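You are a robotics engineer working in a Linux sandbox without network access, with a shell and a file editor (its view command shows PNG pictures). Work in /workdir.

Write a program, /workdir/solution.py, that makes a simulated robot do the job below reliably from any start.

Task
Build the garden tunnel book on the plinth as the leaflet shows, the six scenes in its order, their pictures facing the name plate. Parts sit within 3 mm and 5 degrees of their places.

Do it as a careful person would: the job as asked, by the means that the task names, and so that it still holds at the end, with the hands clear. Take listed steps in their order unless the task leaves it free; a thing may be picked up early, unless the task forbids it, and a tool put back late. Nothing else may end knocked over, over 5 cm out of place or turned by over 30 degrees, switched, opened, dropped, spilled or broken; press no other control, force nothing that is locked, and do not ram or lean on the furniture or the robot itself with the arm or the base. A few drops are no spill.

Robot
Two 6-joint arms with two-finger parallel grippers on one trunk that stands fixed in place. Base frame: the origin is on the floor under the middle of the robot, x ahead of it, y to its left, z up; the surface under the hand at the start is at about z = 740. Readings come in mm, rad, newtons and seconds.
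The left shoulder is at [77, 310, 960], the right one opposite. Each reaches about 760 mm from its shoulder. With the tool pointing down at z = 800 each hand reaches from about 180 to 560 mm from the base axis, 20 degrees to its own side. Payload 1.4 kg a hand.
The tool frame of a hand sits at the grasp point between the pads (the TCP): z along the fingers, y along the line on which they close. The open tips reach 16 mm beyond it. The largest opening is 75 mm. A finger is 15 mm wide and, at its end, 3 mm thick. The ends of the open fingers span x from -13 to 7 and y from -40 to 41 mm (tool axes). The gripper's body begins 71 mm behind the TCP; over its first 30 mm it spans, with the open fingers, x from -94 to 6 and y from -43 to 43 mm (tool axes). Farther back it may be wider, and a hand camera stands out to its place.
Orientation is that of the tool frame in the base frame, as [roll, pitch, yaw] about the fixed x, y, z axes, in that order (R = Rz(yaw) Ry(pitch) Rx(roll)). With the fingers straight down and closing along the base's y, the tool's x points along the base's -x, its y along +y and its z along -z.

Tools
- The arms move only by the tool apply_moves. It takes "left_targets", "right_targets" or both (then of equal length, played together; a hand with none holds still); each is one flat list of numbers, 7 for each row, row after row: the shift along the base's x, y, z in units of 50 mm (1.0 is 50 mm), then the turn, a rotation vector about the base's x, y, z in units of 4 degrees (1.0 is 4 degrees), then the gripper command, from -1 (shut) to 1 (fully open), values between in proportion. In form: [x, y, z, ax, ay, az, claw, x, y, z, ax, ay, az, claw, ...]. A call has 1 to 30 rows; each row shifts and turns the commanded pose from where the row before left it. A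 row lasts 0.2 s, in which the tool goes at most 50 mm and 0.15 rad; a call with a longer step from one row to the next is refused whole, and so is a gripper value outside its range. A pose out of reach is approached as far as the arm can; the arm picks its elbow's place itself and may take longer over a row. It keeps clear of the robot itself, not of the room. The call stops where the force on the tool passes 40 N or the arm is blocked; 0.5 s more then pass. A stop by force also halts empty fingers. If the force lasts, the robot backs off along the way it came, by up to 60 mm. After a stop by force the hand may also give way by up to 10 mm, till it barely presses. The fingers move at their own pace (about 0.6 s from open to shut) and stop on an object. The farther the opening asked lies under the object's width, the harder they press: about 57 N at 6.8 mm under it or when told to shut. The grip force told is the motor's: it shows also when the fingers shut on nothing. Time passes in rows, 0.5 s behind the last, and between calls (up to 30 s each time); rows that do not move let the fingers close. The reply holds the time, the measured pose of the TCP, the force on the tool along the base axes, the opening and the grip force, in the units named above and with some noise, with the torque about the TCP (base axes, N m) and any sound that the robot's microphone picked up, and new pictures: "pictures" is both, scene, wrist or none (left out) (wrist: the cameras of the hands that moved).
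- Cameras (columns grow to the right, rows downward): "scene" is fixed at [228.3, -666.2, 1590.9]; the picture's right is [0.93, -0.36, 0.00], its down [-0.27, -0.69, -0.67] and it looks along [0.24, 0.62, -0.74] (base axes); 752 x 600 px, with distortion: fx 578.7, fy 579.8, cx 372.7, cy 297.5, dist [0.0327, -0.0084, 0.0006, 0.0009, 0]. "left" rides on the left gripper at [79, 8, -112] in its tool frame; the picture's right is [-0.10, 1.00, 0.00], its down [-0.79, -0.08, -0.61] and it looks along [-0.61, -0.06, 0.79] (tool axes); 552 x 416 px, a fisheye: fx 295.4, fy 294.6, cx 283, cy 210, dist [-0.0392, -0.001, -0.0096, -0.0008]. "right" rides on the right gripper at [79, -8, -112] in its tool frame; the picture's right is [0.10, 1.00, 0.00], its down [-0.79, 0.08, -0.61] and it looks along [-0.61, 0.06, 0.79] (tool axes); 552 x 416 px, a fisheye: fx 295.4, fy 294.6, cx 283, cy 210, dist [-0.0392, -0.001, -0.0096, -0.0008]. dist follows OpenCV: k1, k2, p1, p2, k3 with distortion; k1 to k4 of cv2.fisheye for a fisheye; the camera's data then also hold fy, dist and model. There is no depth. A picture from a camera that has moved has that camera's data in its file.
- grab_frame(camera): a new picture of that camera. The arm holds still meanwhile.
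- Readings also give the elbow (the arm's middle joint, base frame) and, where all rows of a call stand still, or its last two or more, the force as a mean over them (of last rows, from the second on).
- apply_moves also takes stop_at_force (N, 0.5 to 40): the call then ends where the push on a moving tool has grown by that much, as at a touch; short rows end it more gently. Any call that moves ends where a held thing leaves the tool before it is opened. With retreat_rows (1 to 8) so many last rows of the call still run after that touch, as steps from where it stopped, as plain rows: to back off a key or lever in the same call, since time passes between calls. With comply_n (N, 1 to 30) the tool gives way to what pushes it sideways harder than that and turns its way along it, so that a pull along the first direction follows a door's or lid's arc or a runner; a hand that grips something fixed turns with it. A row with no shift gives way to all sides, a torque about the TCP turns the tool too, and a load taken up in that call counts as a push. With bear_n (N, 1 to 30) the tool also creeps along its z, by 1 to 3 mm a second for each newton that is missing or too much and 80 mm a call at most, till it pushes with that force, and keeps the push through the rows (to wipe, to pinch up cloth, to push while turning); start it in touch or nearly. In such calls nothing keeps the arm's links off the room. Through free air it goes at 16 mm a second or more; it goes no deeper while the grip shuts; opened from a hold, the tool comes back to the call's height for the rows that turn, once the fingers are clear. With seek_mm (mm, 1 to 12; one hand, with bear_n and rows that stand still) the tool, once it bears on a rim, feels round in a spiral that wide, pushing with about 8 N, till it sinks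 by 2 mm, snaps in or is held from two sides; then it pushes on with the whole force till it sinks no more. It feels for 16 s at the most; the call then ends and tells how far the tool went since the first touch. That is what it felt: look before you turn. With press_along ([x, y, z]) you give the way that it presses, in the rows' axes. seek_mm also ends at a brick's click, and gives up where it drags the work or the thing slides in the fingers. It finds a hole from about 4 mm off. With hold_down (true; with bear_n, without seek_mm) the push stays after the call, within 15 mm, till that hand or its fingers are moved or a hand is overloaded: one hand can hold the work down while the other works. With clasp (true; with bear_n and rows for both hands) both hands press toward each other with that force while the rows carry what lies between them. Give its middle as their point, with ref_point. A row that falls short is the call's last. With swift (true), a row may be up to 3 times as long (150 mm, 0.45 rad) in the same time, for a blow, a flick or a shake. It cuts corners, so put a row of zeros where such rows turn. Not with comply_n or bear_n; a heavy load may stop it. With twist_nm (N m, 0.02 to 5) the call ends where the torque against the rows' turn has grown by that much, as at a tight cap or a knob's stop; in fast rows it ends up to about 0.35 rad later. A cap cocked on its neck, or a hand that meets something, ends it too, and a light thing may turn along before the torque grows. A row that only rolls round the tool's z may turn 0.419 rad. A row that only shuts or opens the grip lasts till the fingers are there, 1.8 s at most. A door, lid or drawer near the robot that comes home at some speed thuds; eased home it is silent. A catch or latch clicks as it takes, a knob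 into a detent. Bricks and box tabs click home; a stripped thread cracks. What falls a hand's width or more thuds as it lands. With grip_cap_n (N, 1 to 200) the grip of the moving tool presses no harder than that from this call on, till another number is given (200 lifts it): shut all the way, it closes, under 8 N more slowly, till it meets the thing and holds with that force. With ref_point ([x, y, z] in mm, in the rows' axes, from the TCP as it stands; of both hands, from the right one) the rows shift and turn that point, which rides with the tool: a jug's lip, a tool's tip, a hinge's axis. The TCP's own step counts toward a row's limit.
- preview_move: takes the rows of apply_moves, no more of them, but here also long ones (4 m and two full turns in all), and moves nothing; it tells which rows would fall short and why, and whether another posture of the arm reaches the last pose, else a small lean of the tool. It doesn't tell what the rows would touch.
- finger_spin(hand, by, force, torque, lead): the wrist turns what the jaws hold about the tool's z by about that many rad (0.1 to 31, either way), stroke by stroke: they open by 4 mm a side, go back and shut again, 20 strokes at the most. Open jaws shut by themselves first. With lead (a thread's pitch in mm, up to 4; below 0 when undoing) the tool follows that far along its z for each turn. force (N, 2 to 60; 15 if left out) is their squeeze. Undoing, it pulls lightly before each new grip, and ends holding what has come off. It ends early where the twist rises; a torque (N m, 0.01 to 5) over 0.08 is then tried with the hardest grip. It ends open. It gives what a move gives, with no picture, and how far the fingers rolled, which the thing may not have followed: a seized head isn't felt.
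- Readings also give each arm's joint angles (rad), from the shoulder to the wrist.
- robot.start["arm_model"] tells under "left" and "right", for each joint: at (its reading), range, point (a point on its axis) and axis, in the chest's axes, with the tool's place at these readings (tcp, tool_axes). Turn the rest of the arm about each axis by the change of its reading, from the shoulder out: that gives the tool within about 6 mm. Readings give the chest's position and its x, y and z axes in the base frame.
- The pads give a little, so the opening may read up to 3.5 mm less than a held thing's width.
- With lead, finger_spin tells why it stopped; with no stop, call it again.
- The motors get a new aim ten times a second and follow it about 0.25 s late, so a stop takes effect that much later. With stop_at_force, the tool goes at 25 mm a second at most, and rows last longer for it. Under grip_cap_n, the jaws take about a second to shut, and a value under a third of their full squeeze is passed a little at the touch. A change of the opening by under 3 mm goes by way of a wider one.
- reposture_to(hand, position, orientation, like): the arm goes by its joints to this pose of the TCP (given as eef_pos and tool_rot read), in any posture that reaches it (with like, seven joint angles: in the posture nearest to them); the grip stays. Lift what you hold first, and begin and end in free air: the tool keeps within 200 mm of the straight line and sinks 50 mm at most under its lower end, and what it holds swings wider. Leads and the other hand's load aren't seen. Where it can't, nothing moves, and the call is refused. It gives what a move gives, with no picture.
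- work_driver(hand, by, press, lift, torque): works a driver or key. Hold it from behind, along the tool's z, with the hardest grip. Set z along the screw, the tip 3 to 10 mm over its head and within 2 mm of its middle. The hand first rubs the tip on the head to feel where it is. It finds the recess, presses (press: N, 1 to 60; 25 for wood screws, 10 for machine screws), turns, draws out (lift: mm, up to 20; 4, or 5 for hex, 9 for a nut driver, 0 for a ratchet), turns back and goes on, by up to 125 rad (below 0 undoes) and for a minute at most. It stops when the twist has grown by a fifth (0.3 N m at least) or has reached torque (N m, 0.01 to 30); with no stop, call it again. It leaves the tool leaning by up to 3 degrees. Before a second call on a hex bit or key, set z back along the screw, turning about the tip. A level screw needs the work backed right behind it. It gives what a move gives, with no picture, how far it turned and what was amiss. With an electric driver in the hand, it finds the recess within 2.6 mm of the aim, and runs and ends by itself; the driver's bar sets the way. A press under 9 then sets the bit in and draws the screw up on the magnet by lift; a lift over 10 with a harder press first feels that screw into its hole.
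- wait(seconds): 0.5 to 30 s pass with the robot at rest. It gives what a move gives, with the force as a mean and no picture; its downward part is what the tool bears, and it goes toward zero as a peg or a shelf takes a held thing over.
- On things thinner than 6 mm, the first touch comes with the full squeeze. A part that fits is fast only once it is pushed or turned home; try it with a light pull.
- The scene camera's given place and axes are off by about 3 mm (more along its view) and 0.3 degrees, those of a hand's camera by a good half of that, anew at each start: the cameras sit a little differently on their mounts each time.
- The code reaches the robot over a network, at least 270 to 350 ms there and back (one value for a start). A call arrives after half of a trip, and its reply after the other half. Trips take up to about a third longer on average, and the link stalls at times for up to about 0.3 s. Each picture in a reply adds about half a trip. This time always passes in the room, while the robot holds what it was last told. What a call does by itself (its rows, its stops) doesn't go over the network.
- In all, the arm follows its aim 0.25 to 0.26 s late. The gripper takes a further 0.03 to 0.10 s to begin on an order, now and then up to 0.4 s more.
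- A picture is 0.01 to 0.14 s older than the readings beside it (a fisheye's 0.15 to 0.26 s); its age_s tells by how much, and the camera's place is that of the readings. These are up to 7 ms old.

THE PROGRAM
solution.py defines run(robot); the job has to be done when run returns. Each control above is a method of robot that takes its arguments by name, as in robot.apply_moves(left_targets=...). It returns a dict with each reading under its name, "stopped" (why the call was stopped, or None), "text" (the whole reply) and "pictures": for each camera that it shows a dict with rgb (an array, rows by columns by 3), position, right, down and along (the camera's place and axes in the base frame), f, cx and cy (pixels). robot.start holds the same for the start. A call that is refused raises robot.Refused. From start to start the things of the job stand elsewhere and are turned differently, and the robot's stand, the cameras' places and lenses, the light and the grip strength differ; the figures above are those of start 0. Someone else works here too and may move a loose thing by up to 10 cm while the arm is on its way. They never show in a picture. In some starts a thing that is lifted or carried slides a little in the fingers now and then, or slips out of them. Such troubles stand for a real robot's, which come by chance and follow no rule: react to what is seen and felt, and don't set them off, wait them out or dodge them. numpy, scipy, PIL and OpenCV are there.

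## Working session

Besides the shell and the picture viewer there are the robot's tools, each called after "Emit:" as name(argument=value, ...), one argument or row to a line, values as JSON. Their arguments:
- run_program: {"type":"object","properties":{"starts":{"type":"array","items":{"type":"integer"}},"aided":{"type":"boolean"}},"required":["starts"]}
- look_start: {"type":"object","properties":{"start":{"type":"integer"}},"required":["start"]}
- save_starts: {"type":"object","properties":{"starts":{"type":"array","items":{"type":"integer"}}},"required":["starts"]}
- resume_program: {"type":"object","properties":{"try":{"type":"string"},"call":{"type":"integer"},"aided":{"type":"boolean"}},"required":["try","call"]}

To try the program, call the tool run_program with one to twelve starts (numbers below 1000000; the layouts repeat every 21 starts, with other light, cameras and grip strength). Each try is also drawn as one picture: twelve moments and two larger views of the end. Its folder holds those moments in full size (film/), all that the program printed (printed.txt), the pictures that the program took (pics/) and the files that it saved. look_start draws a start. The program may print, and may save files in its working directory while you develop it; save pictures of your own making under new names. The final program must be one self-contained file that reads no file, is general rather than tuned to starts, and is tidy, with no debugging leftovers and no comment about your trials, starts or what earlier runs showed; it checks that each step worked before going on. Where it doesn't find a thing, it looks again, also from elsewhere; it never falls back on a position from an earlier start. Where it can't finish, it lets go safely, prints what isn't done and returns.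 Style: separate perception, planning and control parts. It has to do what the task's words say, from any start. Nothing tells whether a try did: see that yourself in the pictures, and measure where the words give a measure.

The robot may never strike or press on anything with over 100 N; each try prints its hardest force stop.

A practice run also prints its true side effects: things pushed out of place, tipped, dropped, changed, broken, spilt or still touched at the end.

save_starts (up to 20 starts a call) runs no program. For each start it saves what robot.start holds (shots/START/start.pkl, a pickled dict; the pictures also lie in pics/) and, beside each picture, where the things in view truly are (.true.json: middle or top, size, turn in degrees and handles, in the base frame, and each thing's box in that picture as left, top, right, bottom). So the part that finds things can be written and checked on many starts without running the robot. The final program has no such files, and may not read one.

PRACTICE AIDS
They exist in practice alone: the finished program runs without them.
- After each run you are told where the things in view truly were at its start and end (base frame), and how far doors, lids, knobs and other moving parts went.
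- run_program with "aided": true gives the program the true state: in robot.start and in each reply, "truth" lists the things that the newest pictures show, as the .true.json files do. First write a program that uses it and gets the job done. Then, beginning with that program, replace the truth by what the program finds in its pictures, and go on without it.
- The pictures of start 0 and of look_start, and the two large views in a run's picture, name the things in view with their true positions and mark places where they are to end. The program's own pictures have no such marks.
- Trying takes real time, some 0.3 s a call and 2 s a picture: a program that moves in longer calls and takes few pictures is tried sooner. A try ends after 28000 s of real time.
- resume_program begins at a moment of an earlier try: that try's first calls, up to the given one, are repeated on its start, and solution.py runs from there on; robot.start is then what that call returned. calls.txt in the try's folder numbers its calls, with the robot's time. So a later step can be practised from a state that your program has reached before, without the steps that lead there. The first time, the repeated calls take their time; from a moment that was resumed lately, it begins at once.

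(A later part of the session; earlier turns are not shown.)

View /workdir/runs/015_start81/film.png

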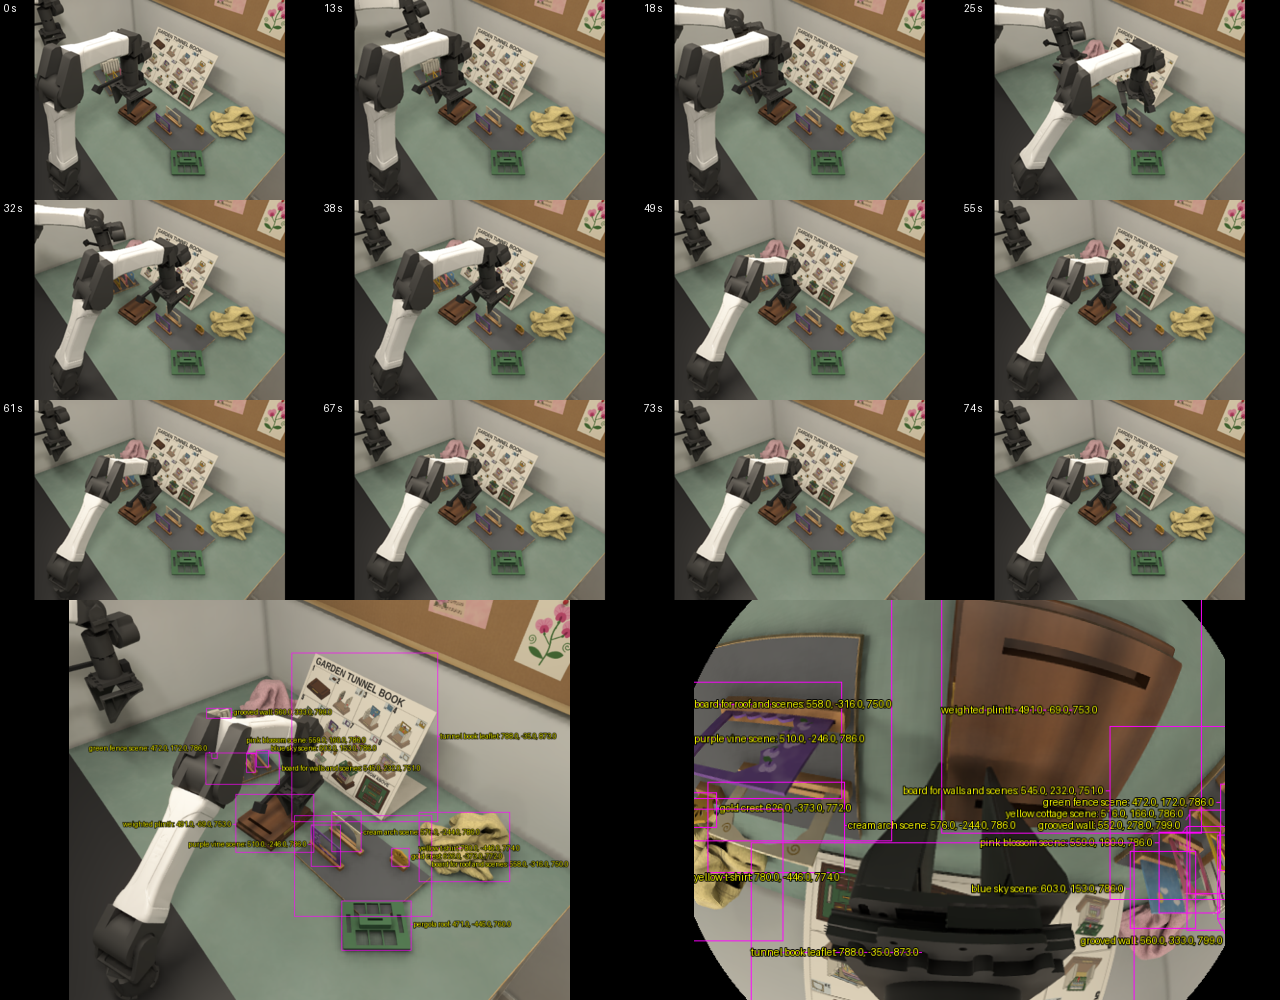

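```bash
cd /workdir && cat dev/devtools.py dev/e4.py dev/R.py dev/D.py dev/sub.py
```

```text
import pickle, time, sys
np.set_printoptions(precision=2,suppress=True,linewidth=200)
def tpose(t,dz):
    return shift(*t['centre'])@turn(z=t['yaw'])@shift(z=-dz)
NAMES={'plinth':'weighted plinth','wall board':'board for walls and scenes','roof board':'board for roof and scenes','roof':'pergola roof','crest':'gold crest','blue':'blue sky scene','yellow':'yellow cottage scene','green':'green fence scene','purple':'purple vine scene','pink':'pink blossom scene','cream':'cream arch scene'}
def truth_world(start,truth=None):
    w=World(start); T={t['name']:t for t in truth or start['truth']}
    for n in ('plinth',*BOARDS): w.things[n].put(None,shift(*T[NAMES[n]]['centre'][:2],TABLE)@turn(z=T[NAMES[n]]['yaw']),(.5,.5,.1,.05,.05,.5))
    w.things['roof'].put(None,tpose(T[NAMES['roof']],11),(2,2,3,5,5,1))
    return w
def draw(pic,outl,s=3,crop=False):
    im=cv2.resize(np.clip(pic.rgb[...,::-1],0,255).astype(np.uint8),None,fx=s,fy=s,interpolation=cv2.INTER_CUBIC); A=[]
    for o in outl:
        P=o.pixels+o.normals*o.expected[:,None]; A.append(P)
        for p,h in zip(P,o.hits): cv2.circle(im,(int((p[0]+.5)*s*8-4),int((p[1]+.5)*s*8-4)),7,(0,255,0) if h else (0,0,255),-1,cv2.LINE_AA,3)
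    if crop and A:
        A=np.concatenate(A); a=np.maximum((A.min(0)-12)*s,0).astype(int); b=((A.max(0)+12)*s).astype(int); im=im[a[1]:b[1],a[0]:b[0]]
    return im
def rectify(pic,cam,T,xs,zs,res=8,plane='xz',off=0):
    u,v=np.meshgrid(np.arange(xs[0],xs[1],1/res),np.arange(zs[1],zs[0],-1/res)); o=0*u+off
    P=np.stack({'xz':[u,o,v],'xy':[u,v,o],'yz':[o,u,v]}[plane],-1); uv=pic.project(apply(inv(cam)@T,P)).astype(np.float32)
    im=cv2.remap(np.clip(pic.rgb[...,::-1],0,255).astype(np.uint8),uv[...,0],uv[...,1],cv2.INTER_CUBIC)
    for x in range(int(np.ceil(xs[0]/10))*10,int(xs[1])+1,10):
        X=int((x-xs[0])*res); cv2.putText(im,str(x),(X-10,12),0,.4,(0,255,255),1)
        for z in range(int(np.ceil(zs[0]/10))*10,int(zs[1])+1,10):
            Z=int((zs[1]-z)*res); cv2.circle(im,(X,Z),1,(0,255,255),-1); cv2.putText(im,str(z),(0,Z+4),0,.4,(0,255,255),1)
    return im
def render(w,pic,cam):
    h,ww=pic.rgb.shape[:2]; uv=np.stack(np.meshgrid(np.arange(ww),np.arange(h)),-1).reshape(-1,2); S=w.solids()
    return np.concatenate([cast(S,cam,pic.rays(uv[i:i+20000]))[1] for i in range(0,len(uv),20000)]).reshape(h,ww,3)[...,::-1].astype(np.uint8)
class Rec:
    """robot wrapper that logs all calls"""
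    def __init__(s,robot,n=0): s.r=robot; s.start=robot.start; s.Refused=robot.Refused; s.log=[('start',robot.start)]; s.last=robot.start; s.tag=''; s.n=n; s.truth=robot.start.get('truth'); s.t0=time.time()
    def __getattr__(s,k):
        def f(**kw):
            r=getattr(s.r,k)(**kw); s.n+=1
            if 'left_opening' in r: s.last=r
            s.log.append((s.tag,dict(s.last,pictures=r.get('pictures'),truth=r.get('truth'),call=k,kw=kw,n=s.n)))
            return r
        return f
    def save(s): pickle.dump(s.log,open('log.pkl','wb')); print('calls',s.n,'robot time',s.last['time_s'],'real',round(time.time()-s.t0))
def state(d,H):
    r=d.reply; s=H.side
    return 'pos %s F %s T %s op %s gf %s stop %s %s'%(H.pose()[:3,3],r[s+'_ft_force'],r[s+'_wrist_torque'],r[s+'_opening'],r[s+'_gripper_force'],r['stopped'],[l for l in r['text'].split('\n') if ':' not in l or 'sound' in l.lower() or 'reach' in l])
def scores(o): return ' '.join('%s %d/%d'%(SHORT.get(b.name,b.name[:4]),v.share.sum(),100*v.score) for b,v in o.items())
def lookpose(target,yaw,pitch,dist,roll=0,el=25):
    R=turn(z=yaw)@turn(y=-pitch)@turn(x=roll)@DOWN
    ray=apply(R,[-np.sin(np.radians(el)),0,np.cos(np.radians(el))])
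    return frame(R[:3,:3],np.array(target)-dist*ray-apply(R,[79,0,-112]))
def room(H,T): return H.arm.solve(H.reading_for(T))[1]
def checkpoint(name,rec,w,d):
    pickle.dump(dict(n=rec.n,state=w.state,spread=w.spread,jaws=d.jaws,things={k:(getattr(b.parent,'name',getattr(b.parent,'side',None)),b.anchor,b.pivot) for k,b in w.things.items()},start=rec.start0 if 'start0' in rec.__dict__ else rec.start),open(name+'.ck','wb')); print('checkpoint',name,'call',rec.n)
def restore(path,robot):
    c=pickle.load(open(path,'rb')); w=truth_world(c['start']); rec=Rec(robot,c['n']); rec.start0=c['start']; d=Driver(rec,w); d.take(robot.start); d.jaws=c['jaws']
    w.state,w.spread=c['state'],c['spread']
    for k,(p,a,pv) in c['things'].items(): w.things[k].pivot=pv; w.things[k].parent=w.things.get(p) or w.hands.get(p); w.things[k].anchor=a
    return rec,w,d
def hold(w,H,b,doubt=(1,.5,1,.5,1,.5)):
    b.put(H,inv(H.pose())@b.pose(),doubt)
def replay(run,skip=(),upto=None):
    L=pickle.load(open(run+'/log.pkl','rb')); w=truth_world(L[0][1]); V=[]
    for i,(tag,r) in enumerate(L[:upto]):
        if 'left_opening' in r: last=r
        for h in SIDES:
            if h in (r.get('pictures') or {}):
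                for H in w.hands.values(): H.read(last)
                H=w.hands[h]; pic=Picture(r['pictures'][h]); o=w.observe(H,pic,w.placed())
                V.append(dict(i=i,tag=tag,side=h,pic=pic,cam=H.camera.pose(),tool=H.pose(),op=H.opening,mask=w.mask(H,pic),poses={b.name:b.pose() for b in w.placed()},sc={b.name:(len(v.index),v.score) for b,v in o.items()}))
    return w,V
import inspect
def defaults(fn): return {k:float(v.default) for k,v in inspect.signature(fn).parameters.items() if v.default is not inspect._empty}
class Fixed:
    def __init__(s,shape,T,name=''): s.shape,s.T,s.name=shape,T,name
    def pose(s): return s.T
def refine(fn,names,free,w,V,par=None,iters=4,sd=(.5,.5,.5,.4,.4,.4),arg=lambda n:(),limit=(2.5,1.6,1,.7,.6,.6),prior=.03):
    par=dict(defaults(fn),**(par or {})); shapes={n:b.shape for n,b in w.things.items()}; X={}
    for it in range(iters):
        H=np.eye(len(free))*prior; g=np.zeros(len(free)); sc=[]; dP={}; out=[]
        for n in names:
            sh=shapes[n]=Shape(fn(*arg(n),**par)); tg=np.array(sh.tags)
            def pts(p):
                Vx=[np.array(v,float) for _,v in fn(*arg(n),**p)]
                return np.array([Vx[ip][a]*(1-t)+Vx[ip][b]*t for ip,a,b,t in sh.tags])
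            p0=pts(par); dP[n]=np.stack([(pts(dict(par,**{k:par[k]+.01}))-p0)/.01 for k in free],-1)
        for iv,v in enumerate(V):
            solids=[(shapes.get(n) or v['shapes'][n],T) for n,T in v['poses'].items()]
            for n in names:
                if n not in v['poses'] or np.linalg.norm(v['poses'][n][:3,3]-v['cam'][:3,3])>380: continue
                x=X.get((iv,n),np.zeros(6)); M=shift(*shapes[n].middle)
                b=Fixed(shapes[n],v['poses'][n]@M@step(x)@inv(M),n); S=[(sh,b.T if T is v['poses'][n] else T) for sh,T in solids]
                o=Outline(b,v['pic'],v['cam'],S,v['mask'])
                if len(o.index)<20: continue
                o.search(v['cam'],np.eye(6)*100,limit[it]); dx=np.zeros(6); Pi=np.diag(1/np.square(sd))
                for k in range(4):
                    A,p=o.match(dx); dx=np.linalg.solve(A+Pi,p-Pi@x)
                X[iv,n]=x+dx; sc.append((o.score,len(o.index))); out.append((v,o))
                if o.score<.25: continue
                r=o.found-o.slopes@dx; wt=o.good*o.share/(1+(r/o.width)**2)**2/(2*o.width)**2
                Jd=np.einsum('nc,nck->nk',o.slopes[:,:3],dP[n][o.index]); Jc=o.slopes; Hc=np.linalg.inv((Jc.T*wt)@Jc+Pi); C=(Jc.T*wt)@Jd
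                H+=(Jd.T*wt)@Jd-C.T@Hc@C; g+=(Jd.T*wt)@r
        d=np.linalg.solve(H,g)
        for k,x in zip(free,d): par[k]+=x
        sc=np.array(sc)
    print(fn.__name__,'score %.3f'%(sc[:,0]@sc[:,1]/sc[:,1].sum()),', '.join('%s=%.2f(%.2f)'%(k,par[k],s) for k,s in zip(free,np.sqrt(np.diag(np.linalg.inv(H))))))
    return par,out
def showfit(out,path,n=6,cols=3,s=4):
    from mont import mont
    out=sorted(out,key=lambda x:-x[1].share.sum())[:2*n:2]
    mont([draw(v['pic'],[o],s,True) for v,o in out],path,cols,1)
def view_outlines(v,shapes,names,limit=.6):
    pic=Picture(v['data']); S=[(shapes[n],T) for n,T in v['poses'].items()]+[(shapes['grip'+k[-1]],T) for k,T in v['grip'].items()]; out=[]
    for n in names:
        o=Outline(Fixed(shapes[n],v['poses'][n],n),pic,v['cam'],S,v['mask'])
        if len(o.index)>8: o.search(v['cam'],np.eye(6)*100,limit); o.match(np.zeros(6)); out.append(o)
    return pic,out
def all_shapes(): return dict(kit(),grip0=Shape(palm_pieces()),grip1=Shape(finger_pieces(-1)),grip2=Shape(finger_pieces(1)))
def shot(k):
    import json,glob
    st=pickle.load(open('/workdir/shots/%d/start.pkl'%k,'rb')); T={}
    for f in glob.glob('/workdir/shots/%d/pics/*.true.json'%k): T.update({t['name']:t for t in json.load(open(f))['things']})
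    return st,T

VERBOSE=True; NOTES=sys.stdout; _print=print
def note(*a):
    if VERBOSE: _print(*[('%.2f'%x if isinstance(x,(float,np.floating)) else x) for x in a],file=NOTES,flush=True)

SHORT={'first wall':'W1','second wall':'W2','wall board':'BL','roof board':'BR','left finger':'f','right finger':'f'}
def remark(reply,hand,goal):
    odd=[l for l in reply['text'].split('\n') if not l.startswith(('left_','right_','time_s','chest','head pan','stops so far','left joints','right joints'))]
    f=np.array(reply[hand.side+'_ft_force']); e=change(goal,hand.reading)
    if odd or reply['stopped'] or np.abs(f).max()>7 or np.abs(e[:3]).max()>7: note('   REPLY',hand.side[0],'t',reply['time_s'],'F',f,'miss',e.round(1),'op',hand.opening,odd,reply['stopped'])
def dump(b,rec,k):
    w=b.world; nm=lambda x:getattr(x,'name',getattr(x,'side',None))
    pickle.dump(dict(k=k,n=rec.n,state=w.state,spread=w.spread,jaws=b.driver.jaws,start=b.start,things={k:(nm(t.parent),t.anchor,t.pivot) for k,t in w.things.items()},
        seats={p.name:(nm(s.carrier),s.local,s.depth,[(nm(g),pt) for g,pt in s.guides],s.slack) for p,s in b.seats.items()}),open('%02d.ck'%k,'wb'))
def load(path,rec):
    c=pickle.load(open(path,'rb')); now=rec.start; rec.start=c['start']; rec.n=c['n']; b=Builder(rec); w=b.world
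    for H in b.hands: H.read(now)
    b.driver.jaws=c['jaws']; w.state,w.spread=c['state'],c['spread']
    for k,(p,a,pv) in c['things'].items(): t=w.things[k]; t.pivot=pv; t.parent=w.things.get(p) or w.hands.get(p); t.anchor=a
    b.seats={w.things[n]:Seat(w.things.get(cn),l,d,[(w.things[g],pt) for g,pt in gs],sl) for n,(cn,l,d,gs,sl) in c['seats'].items()}
    return b,c['k']
RESUME=None; LAST=99
def run(robot):
    global NOTES,print
    NOTES=open('notes.txt','w'); k=0
    def print(*a): note('!!',*a); _print('[%d/%d]'%(k,rec.n),' '.join(map(str,a))[:110])
    rec=Rec(robot)
    b,first=load(RESUME,rec) if RESUME else (Builder(rec),0)
    try:
        for k,task in list(enumerate(b.steps()))[first:LAST]:
            note('== step',k,'call',rec.n,'t',rec.last['time_s'],'real',round(time.time()-rec.t0),'cpu',round(time.process_time())); dump(b,rec,k); rec.tag=k
            b.attempt(task)
        if LAST==99: b.finish()
    except Trouble: print('NOT DONE')
    finally:
        rec.save()
        for t in b.world.placed(): note(t.name,unstep(t.pose()))
exec(open('/workdir/dev/D.py').read())
import os,io,contextlib
def views(run,force=False):
    """replays a run with its own program; one record for each picture"""
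    d='/workdir/runs/'+run; L=pickle.load(open(d+'/log.pkl','rb'))
    if force or not os.path.exists(d+'/views.pkl'):
        class Fake:
            Refused=Exception; start=L[0][1]; i=0
            def __getattr__(s,k):
                def f(**kw):
                    s.i+=1; assert L[s.i][1]['call']==k; return L[s.i][1]
                return f
        G={}; exec(open(d+'/solution.py').read(),G); fk=Fake(); VV={}; G['Rec'].save=lambda s:None
        def snapshot(w,H): return dict(cam=H.camera.pose(),tool=H.pose(),poses={b.name:b.pose() for b in w.placed()},held={b.name:b.parent.side for b in w.placed() if hasattr(b.parent,'side')},parents={b.name:getattr(b.parent,'name',None) for b in w.placed()},
            grip={'%s%d'%(h.side,k):b.pose() for h in w.hands.values() for k,b in enumerate([h]+h.fingers)},errors=w.state[H.rows].copy(),foot=w.state[H.foot.rows].copy(),joints=H.joints.copy())
        def hook(name):
            old=getattr(G['World'],name)
            def f(w,H,pic,*a):
                v=VV.setdefault(fk.i,dict(i=fk.i,n=L[fk.i][1]['n'],tag=L[fk.i][0],side=H.side,before=snapshot(w,H),mask=np.packbits(w.mask(H,pic)))); r=old(w,H,pic,*a); v.update(snapshot(w,H)); return r
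            setattr(G['World'],name,f)
        for n in ('survey','track','discover'): hook(n)
        cwd=os.getcwd(); os.makedirs('/tmp/x',exist_ok=True); os.chdir('/tmp/x')
        try:
            with contextlib.redirect_stdout(io.StringIO()): G['run'](fk)
        except Exception as e: print(run,repr(e),fk.i)
        os.chdir(cwd); pickle.dump(list(VV.values()),open(d+'/views.pkl','wb'))
    V=pickle.load(open(d+'/views.pkl','rb'))
    for v in V: v['data']=L[v['i']][1]['pictures'][v['side']]; v['mask']=np.unpackbits(v['mask']).reshape(416,552)>0
    return V,L
SH=all_shapes()
def show(v,before=False,s=2,names=None):
    u=dict(v,**v['before']) if before else v; pic,out=view_outlines(u,SH,names or list(u['poses'])); im=np.ascontiguousarray(draw(pic,out,s)[::-1,::-1]); cv2.putText(im,'%d %s%s'%(v['n'],v['side'],' before'*before),(10,30),0,1,(0,255,255),2); return im
exec(open('/workdir/dev/lib.py').read()); exec(open('/workdir/dev/devtools.py').read())
from mont import mont
from zoom import zoom
def sub(f,*pairs):
    f='/workdir/'+f; s=open(f).read()
    for a,b in pairs:
        assert s.count(a)==1,(f,a,s.count(a)); s=s.replace(a,b)
    open(f,'w').write(s)
def cut(f,a,b,new):
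    f='/workdir/'+f; s=open(f).read(); assert s.count(a)==1,(a,s.count(a)); i=s.index(a); j=s.index(b,i) if b else len(s); open(f,'w').write(s[:i]+new+s[j:])
```

```bash
cd /workdir && sed -n '/== step 1/,$p' runs/015_start88/notes.txt | cut -c1-330 | head -70; echo; echo ======; sed -n '/== step 4/,$p' runs/015_start90/notes.txt | cut -c1-330 | head -50
```

```text
== step 1 call 13 t 35.40 real 71 cpu 13
drag left flip 0 tilt 0 12 [324.35   0.   739.9    0.02   0.01 131.37]
   look l plinth plin 466/74 roof 120/88 BL 91/100 BR 280/95 purp 103/82 f 50/88 f 61/70
   aim [-0.52  0.55 24.25] lean 0.02 joints [ 0.69  0.73  1.57  0.84  1.55 -1.72]
   look l plinth plin 469/71 roof 98/87 BL 91/98 BR 260/94 purp 95/84 f 54/81 f 61/60
   aim [-0.48  0.16 12.75] lean 0.02 joints [ 0.7   0.75  1.59  0.8   1.56 -1.72]
   look l plinth plin 465/68 roof 75/87 BL 90/100 BR 236/94 purp 79/86 f 55/72 f 46/60
   aim [ 0.33  0.38 -0.9 ] lean 0.02 joints [ 0.7   0.78  1.6   0.77  1.56 -1.72]
   closing lean 0 abs 0.00
   shut 16.70 [0.5  0.11 0.6  0.09 0.03 0.13]
   REPLY l t 55.00 F [  3.2  -2.  -11.7] miss [-2.4  0.2 -8.1  0.3  0.3 -0.2] op 16.70 [] None
   drag 128.38 0.58 [ 2.41 -0.17  8.13 -0.31 -0.35  0.23] 16.70
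   REPLY l t 57.50 F [-1.5  0.2 -0.6] miss [56.1  5.7  6.9  0.2 -0.9 -0.5] op 0.00 ['stopped in row 9 (left hand): the held thing left the tool; the commanded pose is now the measured one'] stopped in row 9 (left hand): the held thing left the tool; the commanded pose is now the measured one
!! the left arm has stopped: stopped in row 9 (left hand): the held thing left the tool; the commanded pose is now the measured one; trying again
drag left flip 0 tilt 0 12 [324.35   0.   740.     0.     0.   131.37]
   second guess plinth 411.54 0.02 292.00 0.99
   look l plinth plin 292/99 roof 236/89 BR 511/86 purp 204/81 crea 81/62 f 55/90 f 61/100
!! the plinth has been moved; trying again
drag left flip 0 tilt 0 12 [324.35   0.   740.     0.01   0.   131.37]
   look l plinth plin 477/75 roof 103/84 BR 244/97 purp 48/58 f 56/98 f 61/67
   aim [-1.36 -1.49 23.49] lean 0.01 joints [ 0.73  0.67  1.69  0.79  1.56 -1.66]
   look l plinth plin 485/63 roof 96/83 BR 206/98 purp 28/57 f 56/92 f 60/52
   aim [-1.18 -1.62 11.15] lean 0.02 joints [ 0.74  0.7   1.7   0.76  1.56 -1.66]
   look l plinth plin 466/73 roof 96/84 BR 199/98 purp 37/59 f 55/76 f 61/62
   aim [-0.34  0.83 11.97] lean 0.02 joints [ 0.74  0.7   1.68  0.76  1.56 -1.66]
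   look l plinth plin 482/66 roof 88/85 BR 166/99 purp 20/59 f 54/74 f 47/61
   aim [-0.55 -0.31  0.49] lean 0.01 joints [ 0.74  0.72  1.7   0.73  1.56 -1.66]
   closing lean 0 abs 0.00
   shut 16.70 [ 0.51 -0.05  0.02  0.06 -0.06  0.11]
   REPLY l t 81.60 F [  1.5  -0.1 -11. ] miss [-1.2  0.1 -7.9  0.1  0.4 -0.2] op 16.70 [] None
   drag 107.27 1.14 [ 1.25 -0.08  7.92 -0.14 -0.44  0.18] 16.70
   REPLY l t 85.00 F [  1.8   1.3 -10.8] miss [-1.7  3.6  2.4  0.4  0.5  1.8] op 16.70 [] None
   drag 5.11 1.81 [ 2.91 -3.64  5.48 -0.51 -0.9  -1.59] 16.70
   drag 5.11 1.81 [ 2.91 -3.64  5.48 -0.51 -0.9  -1.59] 16.70
   look l plinth plin 420/94 roof 18/73 BR 58/100 f 56/69 f 62/85
   dragged [323.92   7.55 740.03   0.01   0.   133.57] 1.53
== step 2 call 43 t 89.50 real 144 cpu 21
   look r plinth plin 572/87 BL 216/88 BR 100/83 W1 41/69 W2 39/53 blue 6/91 gree 81/66 purp 24/98 crea 8/3 f 91/78 f 89/80
plate 1.00 0.64 [-0.12 -0.08 -0.07]
== step 3 call 46 t 99.80 real 154 cpu 21
take first wall left flip 0 tilt 10
   look l first wall BL 709/83 BR 51/100 W1 187/83 W2 446/80 blue 68/89 yell 207/57 gree 241/73 pink 213/79 f 56/98 f 59/100
   aim [-2.61  1.98 43.89] lean 0.01 joints [-0.04  0.96  0.81  1.23  1.55 -0.11]
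   look l first wall BL 730/78 BR 18/99 W1 281/50 W2 633/87 blue 34/99 yell 245/65 gree 263/75 pink 224/82 f 56/96 f 59/94
   aim [ 1.79 -0.03  5.34] lean -0.03 joints [-0.04  0.96  0.95  1.05  1.55 -0.1 ]
   closing lean 0 abs -0.03
   shut 14.40 [-0.9  -1.35  1.87  0.01 -0.04  0.  ]
!! the first wall has slipped out; trying again
   view l plin 226/98 roof 63/88 cres 13/86 BL 706/68 BR 219/98 W2 237/66 blue 14/70 yell 160/50 gree 184/62 purp 3/80 pink 39/85 crea 12/54 f 72/77 f 76/71
discover first wall 0.20 [670. 624. 740.   0.   0.  90.]
  fit W1 60/52 [683.97 637.59 740.     0.    -0.    89.55]
   view l plin 229/99 roof 65/90 cres 13/88 BL 700/69 BR 218/98 W2 241/65 blue 14/58 yell 159/50 gree 180/63 purp 3/89 pink 48/94 crea 12/59 f 71/77 f 76/71
discover first wall 0.20 [682. 628. 740.   0.   0.  90.]
  fit W1 64/43 [737.92 636.94 740.     0.    -0.    88.32]
!! cannot find: first wall; trying again
   view l plin 230/97 roof 62/90 cres 13/90 BL 699/67 BR 218/98 W2 232/68 blue 14/29 yell 159/53 gree 183/64 purp 3/74 pink 37/95 crea 12/59 f 71/74 f 76/71
discover first wall 0.20 [678. 624. 740.   0.   0.  90.]
   view l plin 219/98 roof 64/89 cres 13/88 BL 695/67 BR 218/98 W2 236/65 blue 14/33 yell 158/54 gree 181/63 purp 3/89 pink 48/88 crea 12/58 f 69/75 f 76/71
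discover first wall 0.21 [666. 620. 740.   0.   0.  90.]
  fit W1 65/40 [671.44 637.33 740.     0.    -0.    90.01]
!! cannot find: first wall; trying again
   view l plin 225/98 roof 64/90 cres 13/90 BL 695/68 BR 218/97 W2 227/61 blue 14/70 yell 159/56 gree 182/63 purp 3/89 pink 37/95 crea 12/57 f 70/74 f 76/71
discover first wall 0.20 [670. 624. 740.   0.   0.  90.]
  fit W1 64/47 [681.97 637.53 740.     0.    -0.    89.11]
   view l plin 221/99 roof 62/90 cres 13/87 BL 696/67 BR 218/99 W2 235/60 blue 14/58 yell 159/53 gree 182/65 purp 3/95 pink 46/90 crea 11/62 f 71/78 f 76/71
discover first wall 0.21 [654. 616. 740.   0.   0.  84.]
  fit W1 64/41 [699.14 636.91 740.    -0.    -0.    89.06]
!! cannot find: first wall; trying again
   view l plin 222/98 roof 65/89 cres 13/90 BL 703/68 BR 218/98 W2 236/61 blue 14/57 yell 158/56 gree 181/65 purp 4/82 pink 50/85 crea 12/60 f 70/77 f 76/71
discover first wall 0.21 [666. 620. 740.   0.   0.  87.]

======
== step 4 call 60 t 116.80 real 188 cpu 21
take second wall left flip 0 tilt 10
   look l second wall BL 933/76 BR 18/100 W2 220/78 blue 42/90 yell 200/70 gree 207/61 pink 192/73 f 56/98 f 56/91
   aim [-0.81  0.46 50.47] lean 0.01 joints [-0.27  0.9   0.89  1.17  1.52 -0.24]
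   look l second wall BL 880/74 W2 213/58 blue 41/86 yell 199/73 gree 153/66 pink 197/76 f 56/98 f 56/98
   aim [-0.29 -0.01  0.99] lean 0.01 joints [-0.27  0.91  1.06  0.99  1.52 -0.25]
   closing lean 0 abs 0.01
   shut 14.40 [ 0.01 -0.77 -0.7   0.03 -0.14  0.15]
   look l second wall BL 902/70 W2 275/66 blue 42/86 yell 198/70 gree 185/69 pink 197/73
!! the second wall has slipped out; trying again
   view l plin 163/78 roof 52/84 cres 12/81 BL 498/76 BR 203/91 W1 52/88 blue 14/81 yell 113/78 gree 149/56 purp 15/72 pink 7/63 crea 22/61 f 69/76 f 75/72
discover second wall 0.31 [346. -80. 740.   0.   0. -51.]
  fit W2 48/67 [348.72 -68.83 740.    -0.     0.   -52.69]
take second wall left flip 0 tilt 10
   second guess second wall 266.64 0.02 129.88 0.43
   look l second wall plin 360/72 roof 48/68 BL 228/87 BR 532/96 W1 842/91 W2 266/1 gree 15/95 purp 85/93 crea 74/81 f 56/98 f 56/89
!! the second wall is not where it was; trying again
take second wall left flip 0 tilt 10
   second guess second wall 243.34 0.01 120.95 0.32
   look l second wall plin 361/70 roof 47/66 BL 233/86 BR 516/97 W1 839/92 W2 243/1 gree 20/86 purp 68/92 crea 73/72 f 56/98 f 56/93
!! the second wall is not where it was; trying again
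take second wall left flip 0 tilt 10
   second guess second wall 244.58 0.01 122.23 0.41
   look l second wall plin 365/72 roof 40/73 BL 228/94 BR 534/96 W1 846/92 W2 244/1 gree 12/87 purp 84/82 crea 78/69 f 56/98 f 55/92
!! the second wall is not where it was; trying again
take second wall left flip 0 tilt 10
   second guess second wall 241.77 0.01 138.76 0.39
   look l second wall plin 359/71 roof 38/73 BL 228/86 BR 536/96 W1 848/92 W2 241/0 gree 17/87 purp 84/94 crea 76/74 f 56/98 f 56/93
!! the second wall is not where it was
!! NOT DONE
!! calls 84 robot time 182.50 real 290
plinth [320.39   5.07 739.98  -0.05   0.05 -48.87]
roof [ 454.3  -338.03  748.17   -0.08   -0.07  122.51]
crest [ 610.21 -260.3   748.71    0.15   -0.1   -87.27]
wall board [526.82 326.16 740.1   -0.04  -0.03 -89.75]
roof board [ 541.69 -205.4   740.06    0.06    0.    -87.27]
first wall [285.78  45.37 752.44  -0.1    0.22 -48.91]
second wall [348.61 -68.91 740.    -0.     0.   -52.69]
blue [593.15 256.73 748.85  -3.02   2.87 -89.92]
yellow [505.14 255.55 748.92  -2.87   2.8  -89.66]
green [460.79 255.67 748.91  -2.89   2.85 -89.61]
purple [ 494.37 -135.48  749.07    2.75   -2.65  -87.09]
pink [549.14 256.1  748.93  -2.89   2.77 -89.75]
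cream [ 560.24 -132.46  748.49    3.05   -2.85  -87.03]
```

```bash
cd /workdir && for s in 84 91; do echo == $s; sed -n '/== step 11/,/== step 12/p' runs/015_start$s/notes.txt | cut -c1-300 | head -40; done; echo == 87;  sed -n '/== step 4/,/== step 5/p' runs/015_start87/notes.txt | cut -c1-300
```

```text
== 84
== step 11 call 275 t 469.80 real 749 cpu 73
take roof right flip 180 tilt 10
   REPLY r t 478.80 F [-0.4 -0.2 -0.5] miss [ 0.4  3.9 84.3  0.2  0.7  2. ] op 47.60 [] None
   look r roof roof 746/89 cres 61/53 BR 265/91 f 89/83 f 60/81
   aim [ 2.96 -5.96 40.13] lean -6.15 joints [-0.21  0.58  1.74  0.6   1.69  0.85]
   look r roof roof 734/89 cres 57/44 BR 236/91 f 89/80 f 60/70
   aim [-0.74 -3.29 23.06] lean -6.14 joints [-0.23  0.61  1.77  0.53  1.69  0.85]
   look r roof roof 662/86 cres 51/48 BR 226/91 f 89/65 f 60/51
   aim [-0.3   0.61 -1.25] lean -6.12 joints [-0.23  0.67  1.78  0.47  1.7   0.86]
   closing lean 0 abs -0.00
   shut 23.50 [-0.42  0.05  1.07  0.45  0.04  0.25]
   look r roof roof 637/87 cres 55/63 BR 248/93
   REPLY r t 493.20 F [ 2.  -0.9 -0.4] miss [ 141.6 -330.5   19.     2.6   -4.2  -14.2] op 0.00 ['heard: thud', 'stopped in row 9 (right hand): the held thing left the tool; the commanded pose is now the measured one'] stopped in row 9 (right hand): the held thing left the tool; the commanded pose i
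!! the right arm has stopped: stopped in row 9 (right hand): the held thing left the tool; the commanded pose is now the measured one; trying again
   view r plin 202/99 cres 44/46 BL 281/79 BR 454/56 W1 119/95 W2 4/55 blue 9/95 pink 6/65 f 76/69 f 70/71
discover roof 0.47 [ 474. -380.  740.    0.    0.  117.]
  fit roof 539/56 [ 469.57 -383.98  749.02   -5.82   -5.82  116.53]
   view r cres 34/73 BR 309/93 f 76/68 f 72/73
discover roof 0.49 [ 470. -380.  740.    0.    0.  120.]
  fit roof 507/61 [ 470.3  -383.81  749.01   -5.82   -5.67  117.02]
take roof right flip 180 tilt 10
   look r roof roof 753/88 cres 59/54 BR 244/91 f 88/83 f 60/83
   aim [-0.78 -6.14 39.89] lean -5.98 joints [-0.23  0.59  1.73  0.6   1.7   0.84]
   look r roof roof 750/89 cres 57/57 BR 229/91 f 89/78 f 60/68
   aim [-2.01 -3.21 23.53] lean -5.96 joints [-0.23  0.62  1.76  0.54  1.69  0.84]
   look r roof roof 638/87 cres 51/59 BR 227/90 f 89/61 f 59/59
   aim [-0.14  0.62  0.86] lean -5.92 joints [-0.23  0.66  1.79  0.46  1.69  0.85]
   closing lean 0 abs -0.00
   shut 23.50 [-0.54 -0.87  0.24  0.04 -0.19  0.29]
   look r roof roof 620/88 cres 51/72 BR 255/94
   look l roof plin 302/80 roof 388/86 cres 20/80 BR 286/96 W1 123/67 W2 139/67 yell 11/58 gree 23/47 purp 24/52 pink 50/31 crea 94/83 f 90/55 f 83/50
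   look r roof plin 68/99 roof 628/89 BL 453/94 BR 54/96 W1 68/62 W2 138/78 blue 55/10 yell 52/45 gree 18/99 purp 13/52 pink 70/12 crea 95/62
  offset 1.66 11.38 [-1.07  1.59 11.38 -0.08  0.98 -0.06] in hand [ 0.08 -0.03 -4.72 -0.06  0.91 -0.21]
   look l roof plin 301/79 roof 408/78 cres 20/76 BR 286/97 W1 116/63 W2 123/63 gree 33/33 purp 23/44 pink 48/40 crea 96/87 f 90/54 f 82/51
   look r roof plin 90/97 roof 635/87 BL 470/90 BR 73/96 W1 66/61 W2 132/77 blue 53/13 yell 40/40 pink 50/7 crea 89/72
  offset 0.64 5.43 [-0.57 -0.38  5.43 -0.12  0.63 -0.07] in hand [ 0.09 -0.02 -4.74 -0.07  0.95 -0.19]
   look l roof plin 300/78 roof 388/82 cres 20/76 BR 285/99 W1 102/66 W2 120/70 gree 26/36 purp 26/50 pink 33/51 crea 80/85 f 90/55 f 82/50
   look r roof plin 117/77 roof 641/88 BL 471/88 BR 86/91 W1 52/65 W2 121/77 blue 61/17 yell 48/38 pink 46/1 crea 86/66
  offset 1.08 1.43 [-0.37 -0.7   1.43  0.29 -0.02 -0.33] in hand [ 0.09 -0.02 -4.74 -0.06  0.95 -0.18]
   look l roof plin 299/80 roof 400/81 cres 20/83 BR 283/99 W1 103/71 W2 114/83 gree 15/9 purp 23/44 pink 51/62 crea 87/87 f 90/52 f 82/50
== 91
== step 11 call 271 t 460.90 real 771 cpu 83
take roof right flip 0 tilt 10
   look r roof plin 210/93 roof 750/94 cres 17/57 BR 450/57 W1 59/32 W2 104/77 gree 5/62 purp 5/72 crea 20/93 f 64/76 f 58/84
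   aim [-0.57  0.92 37.76] lean 0.18 joints [ 0.05  0.86  1.26  0.97  1.45 -1.13]
   look r roof plin 146/90 roof 635/92 BR 325/79 W1 62/34 W2 121/59 gree 4/95 purp 8/90 pink 8/72 crea 23/75 f 63/56 f 61/80
   aim [ 0.84  0.23 -0.47] lean 0.18 joints [ 0.05  0.93  1.29  0.88  1.44 -1.13]
   closing lean 0 abs -0.00
   shut 23.50 [-1.12 -0.43  1.38 -0.18 -0.31  0.1 ]
   look r roof plin 212/94 roof 624/86 cres 31/63 BR 397/81 W1 53/31 W2 105/69 gree 4/73 purp 5/66 pink 4/70 crea 23/85
   REPLY r t 486.10 F [-4.1 -1.5 -1.4] miss [ 159.4 -241.5   20.8    4.1    8.2   93.4] op 0.00 ['heard: thud', 'stopped in row 9 (right hand): the held thing left the tool; the commanded pose is now the measured one'] stopped in row 9 (right hand): the held thing left the tool; the commanded pose i
!! the right arm has stopped: stopped in row 9 (right hand): the held thing left the tool; the commanded pose is now the measured one; trying again
   view r plin 232/90 cres 49/72 BL 361/91 BR 524/77 W2 137/95 yell 9/83 crea 12/55 f 77/80 f 73/75
discover roof 0.68 [ 518. -296.  740.    0.    0.   66.]
  fit roof 619/93 [ 513.11 -298.5   748.88    0.13    0.16   65.39]
take roof right flip 0 tilt 10
   look r roof plin 212/94 roof 752/94 cres 16/60 BR 445/63 W1 57/35 W2 103/83 yell 5/24 gree 4/57 purp 5/84 crea 22/91 f 64/76 f 61/81
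   aim [-1.4   0.4  39.63] lean 0.15 joints [ 0.05  0.85  1.27  0.96  1.45 -1.12]
   look r roof plin 148/93 roof 662/92 BR 324/84 W1 65/33 W2 106/73 gree 5/88 purp 8/89 pink 8/79 crea 27/77 f 64/55 f 60/80
   aim [-0.45  2.55 -0.45] lean 0.17 joints [ 0.04  0.92  1.32  0.86  1.44 -1.13]
   closing lean 0 abs -0.00
   shut 23.50 [ 0.22 -0.56  0.8   0.02  0.02 -0.17]
   look r roof plin 215/94 roof 614/88 cres 32/76 BR 392/84 W1 54/35 W2 104/77 purp 5/80 pink 5/67 crea 23/87
   look l roof plin 343/86 roof 380/81 cres 23/77 BR 359/96 W1 147/76 W2 118/48 blue 17/63 yell 16/4 f 74/36 f 84/53
   look r roof plin 211/95 roof 610/91 BL 466/77 BR 53/94 W1 128/79 W2 78/55 blue 38/78 yell 48/12 purp 21/100 pink 74/88 crea 98/82
  offset 3.03 13.49 [-2.87 -0.25 13.49 -0.06  0.33  0.16] in hand [ 0.39  0.12  1.08  0.06  0.03 -0.13]
   look l roof plin 343/84 roof 392/74 cres 23/81 BR 359/96 W1 128/74 W2 101/53 blue 17/49 yell 16/0 f 74/36 f 83/53
   look r roof plin 212/98 roof 609/89 BL 462/74 BR 60/94 W1 131/73 W2 93/57 blue 40/72 yell 58/6 purp 13/100 pink 72/88 crea 111/61
  offset 1.30 6.76 [-1.13 -0.39  6.76  0.03  0.2  -0.18] in hand [ 0.39  0.13  1.08  0.06  0.02 -0.13]
   look l roof plin 342/89 roof 393/79 cres 23/79 BR 359/96 W1 114/81 W2 75/47 blue 17/71 f 74/39 f 83/54
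   look r roof plin 163/97 roof 614/88 BL 459/72 BR 60/96 W1 134/77 W2 99/39 blue 46/51 yell 53/6 pink 69/84 crea 112/69
  offset 0.91 1.96 [ 0.85  0.16  1.96  0.06 -0.16 -0.07] in hand [ 0.38  0.13  1.09  0.07  0.03 -0.13]
   look l roof plin 336/86 roof 380/81 cres 23/76 BR 359/95 W1 114/88 W2 75/65 blue 16/66 gree 10/55 f 74/36 f 84/54
   look r roof plin 149/99 roof 616/87 BL 440/69 BR 61/96 W1 114/84 W2 73/36 blue 39/64 yell 50/13 pink 64/83 crea 117/70
  offset 0.92 -5.37 [ 0.84 -0.06 -5.37 -0.07 -0.13 -0.09] in hand [ 0.38  0.13  1.07  0.06  0.11 -0.14]
   REPLY r t 530.10 F [2.  2.4 8.6] miss [ 0.3 -0.1  1.4 -0.1 -0.1 -0.1] op 23.50 [] None
   look l roof plin 336/84 roof 368/79 cres 23/77 BR 359/96 W1 127/95 W2 79/68 blue 17/67 gree 7/62 f 74/36 f 83/51
   look r roof plin 152/99 roof 585/86 BL 440/70 BR 56/97 W1 159/90 W2 71/68 blue 47/56 yell 63/8 pink 67/85 crea 122/69
  offset 0.65 -9.95 [ 0.53  0.37 -9.95  0.02  0.06 -0.12] in hand [ 0.35  0.12  1.16 -0.05  0.28 -0.13]
   look l roof plin 336/89 roof 403/80 cres 23/83 BR 359/96 W1 131/94 W2 77/72 blue 17/59 gree 8/57 f 74/37 f 82/56
  seated 0.84 0.61 0.02 [ 0.73  0.37  0.02  0.14  0.04 -0.24]
== 87
== step 4 call 60 t 117.90 real 192 cpu 24
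take second wall left flip 0 tilt 10
   look l second wall BL 935/68 BR 45/100 W2 208/72 blue 36/91 yell 186/83 gree 209/54 pink 187/67 f 56/87 f 59/89
   aim [-2.06  0.53 51.79] lean -0.05 joints [-0.12  0.96  0.78  1.27  1.55 -0.16]
   second guess second wall 321.08 0.46 232.59 0.07
   second guess second wall 321.08 0.46 237.82 0.10
   look l second wall BL 869/64 BR 15/100 W2 321/45 blue 42/93 yell 200/77 gree 149/55 pink 199/71 f 56/98 f 59/91
   aim [ 1.13 -1.5   0.89] lean -0.07 joints [-0.12  1.02  0.86  1.14  1.55 -0.15]
   closing lean 0 abs -0.07
   shut 14.40 [-0.2   0.64  1.4  -0.07  0.12 -0.19]
   look l second wall BL 907/62 BR 24/100 W2 177/71 blue 40/85 yell 192/77 gree 183/54 pink 195/66
   look r second wall plin 349/97 BL 441/91 W1 233/90 W2 454/86 blue 31/91 yell 47/73 gree 72/78 pink 66/95 f 91/62 f 89/32
   look l second wall plin 350/96 BL 19/83 BR 356/75 W1 881/94 W2 197/78 gree 12/94 purp 39/99 crea 49/56
  offset 1.22 15.81 [ 0.37 -1.22 15.81  0.05 -1.13 -0.16] in hand [-0.74  0.02  2.17  0.72 -0.1   0.14]
   look r second wall plin 350/97 BL 442/94 W1 229/90 W2 346/87 blue 32/87 yell 47/74 gree 80/73 pink 66/94 f 89/61 f 89/31
   look l second wall plin 380/92 BL 12/75 BR 346/76 W1 907/94 W2 265/83 gree 13/80 purp 36/96 crea 44/70
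  offset 1.14 6.39 [ 1.07 -0.69  6.39 -0.   -0.41 -0.1 ] in hand [-0.7  -0.    2.1   0.67 -0.08  0.15]
   look r second wall plin 347/97 BL 442/93 W1 228/91 W2 301/85 blue 32/90 yell 46/77 gree 77/81 pink 66/90 f 87/62 f 89/32
   look l second wall plin 375/96 BL 13/67 BR 328/72 W1 918/93 W2 214/80 gree 15/72 purp 34/98 crea 39/76
  offset 1.77 1.67 [0.07 1.76 1.67 0.25 0.32 0.19] in hand [-0.64 -0.02  2.04  0.61 -0.08  0.16]
   look r second wall plin 347/98 BL 442/93 W1 228/91 W2 295/85 blue 32/93 yell 47/73 gree 77/80 pink 66/92 f 87/62 f 89/32
   look l second wall plin 347/98 BL 9/79 BR 326/71 W1 919/94 W2 264/83 gree 13/70 purp 34/98 crea 37/76
  offset 1.63 0.48 [-1.51  0.64  0.48 -0.05  0.45  0.18] in hand [-0.63 -0.03  2.04  0.61 -0.07  0.16]
   look r second wall plin 346/97 BL 442/93 W1 227/91 W2 303/86 blue 32/87 yell 47/75 gree 77/94 pink 66/91 f 88/61 f 89/32
   look l second wall plin 346/97 BL 10/62 BR 332/71 W1 916/94 W2 263/84 gree 14/76 purp 35/95 crea 39/76
  offset 0.68 1.88 [-0.6   0.43  1.88  0.    0.15  0.12] in hand [-0.61 -0.04  2.01  0.6  -0.07  0.16]
   REPLY l t 161.50 F [ 1.1  0.3 18.8] miss [ 0.5 -0.1  8.9 -0.5 -0.6  0.1] op 14.40 [] None
   look r second wall plin 342/96 BL 441/88 W1 227/91 W2 271/84 blue 32/85 yell 47/73 gree 77/92 pink 66/94 f 87/62 f 89/32
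   look l second wall plin 380/97 BL 11/99 BR 337/71 W1 918/93 W2 261/84 gree 10/73 purp 37/94 crea 43/71
  offset 2.61 -0.60 [ 2.47  0.3  -0.6  -0.13 -0.84  0.22] in hand [-0.64 -0.01  1.94  0.75  0.21  0.2 ]
!! the second wall has not gone in; trying again
   look r second wall plin 345/97 BL 442/92 W1 231/91 W2 347/87 blue 32/89 yell 47/74 gree 78/82 pink 65/95 f 89/61 f 89/32
   look l second wall plin 347/96 BL 11/57 BR 336/66 W1 908/94 W2 264/84 gree 18/65 purp 34/97 crea 43/72
  offset 1.91 6.12 [-1.84 -0.4   6.12 -0.11  0.22 -0.11] in hand [-0.68 -0.05  2.05  0.68  0.09  0.16]
   look r second wall plin 344/98 BL 442/91 W1 229/91 W2 329/86 blue 32/89 yell 48/75 gree 77/82 pink 64/96 f 88/62 f 89/31
   look l second wall plin 347/97 BL 11/70 BR 340/70 W1 909/94 W2 178/77 gree 13/80 purp 35/97 crea 42/68
  offset 0.70 4.83 [ 0.64 -0.24  4.83 -0.12 -0.08 -0.09] in hand [-0.68 -0.06  2.06  0.63  0.11  0.16]
   look r second wall plin 339/97 BL 443/92 W1 225/92 W2 263/80 blue 32/84 yell 48/79 gree 78/82 pink 64/95 f 85/61 f 89/32
   look l second wall plin 343/98 BL 15/73 BR 319/67 W1 927/94 W2 229/78 purp 35/89 crea 38/77
  offset 0.37 -11.38 [ -0.22  -0.37 -11.38  -0.02   0.19  -0.1 ] in hand [-0.52 -0.06  2.    0.63  0.11  0.19]
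   look r second wall plin 338/97 BL 443/92 W1 225/90 W2 234/81 blue 32/89 yell 48/74 gree 77/86 pink 64/96 f 85/60 f 89/32
   look l second wall plin 344/98 BL 19/62 BR 314/71 W1 930/93 W2 228/77 purp 34/89 crea 38/77
  offset 0.36 -13.57 [ -0.21  -0.36 -13.57  -0.08   0.22  -0.06] in hand [-0.48 -0.06  1.89  0.63  0.23  0.2 ]
   look r second wall plin 338/98 BL 443/92 W1 225/92 W2 277/80 blue 31/95 yell 48/74 gree 77/85 pink 64/95 f 93/65 f 89/32
  seated 0.91 0.15 0.45 [-0.06 -0.08  0.45  0.1   0.28 -0.14]
== step 5 call 104 t 180.00 real 308 cpu 34
```

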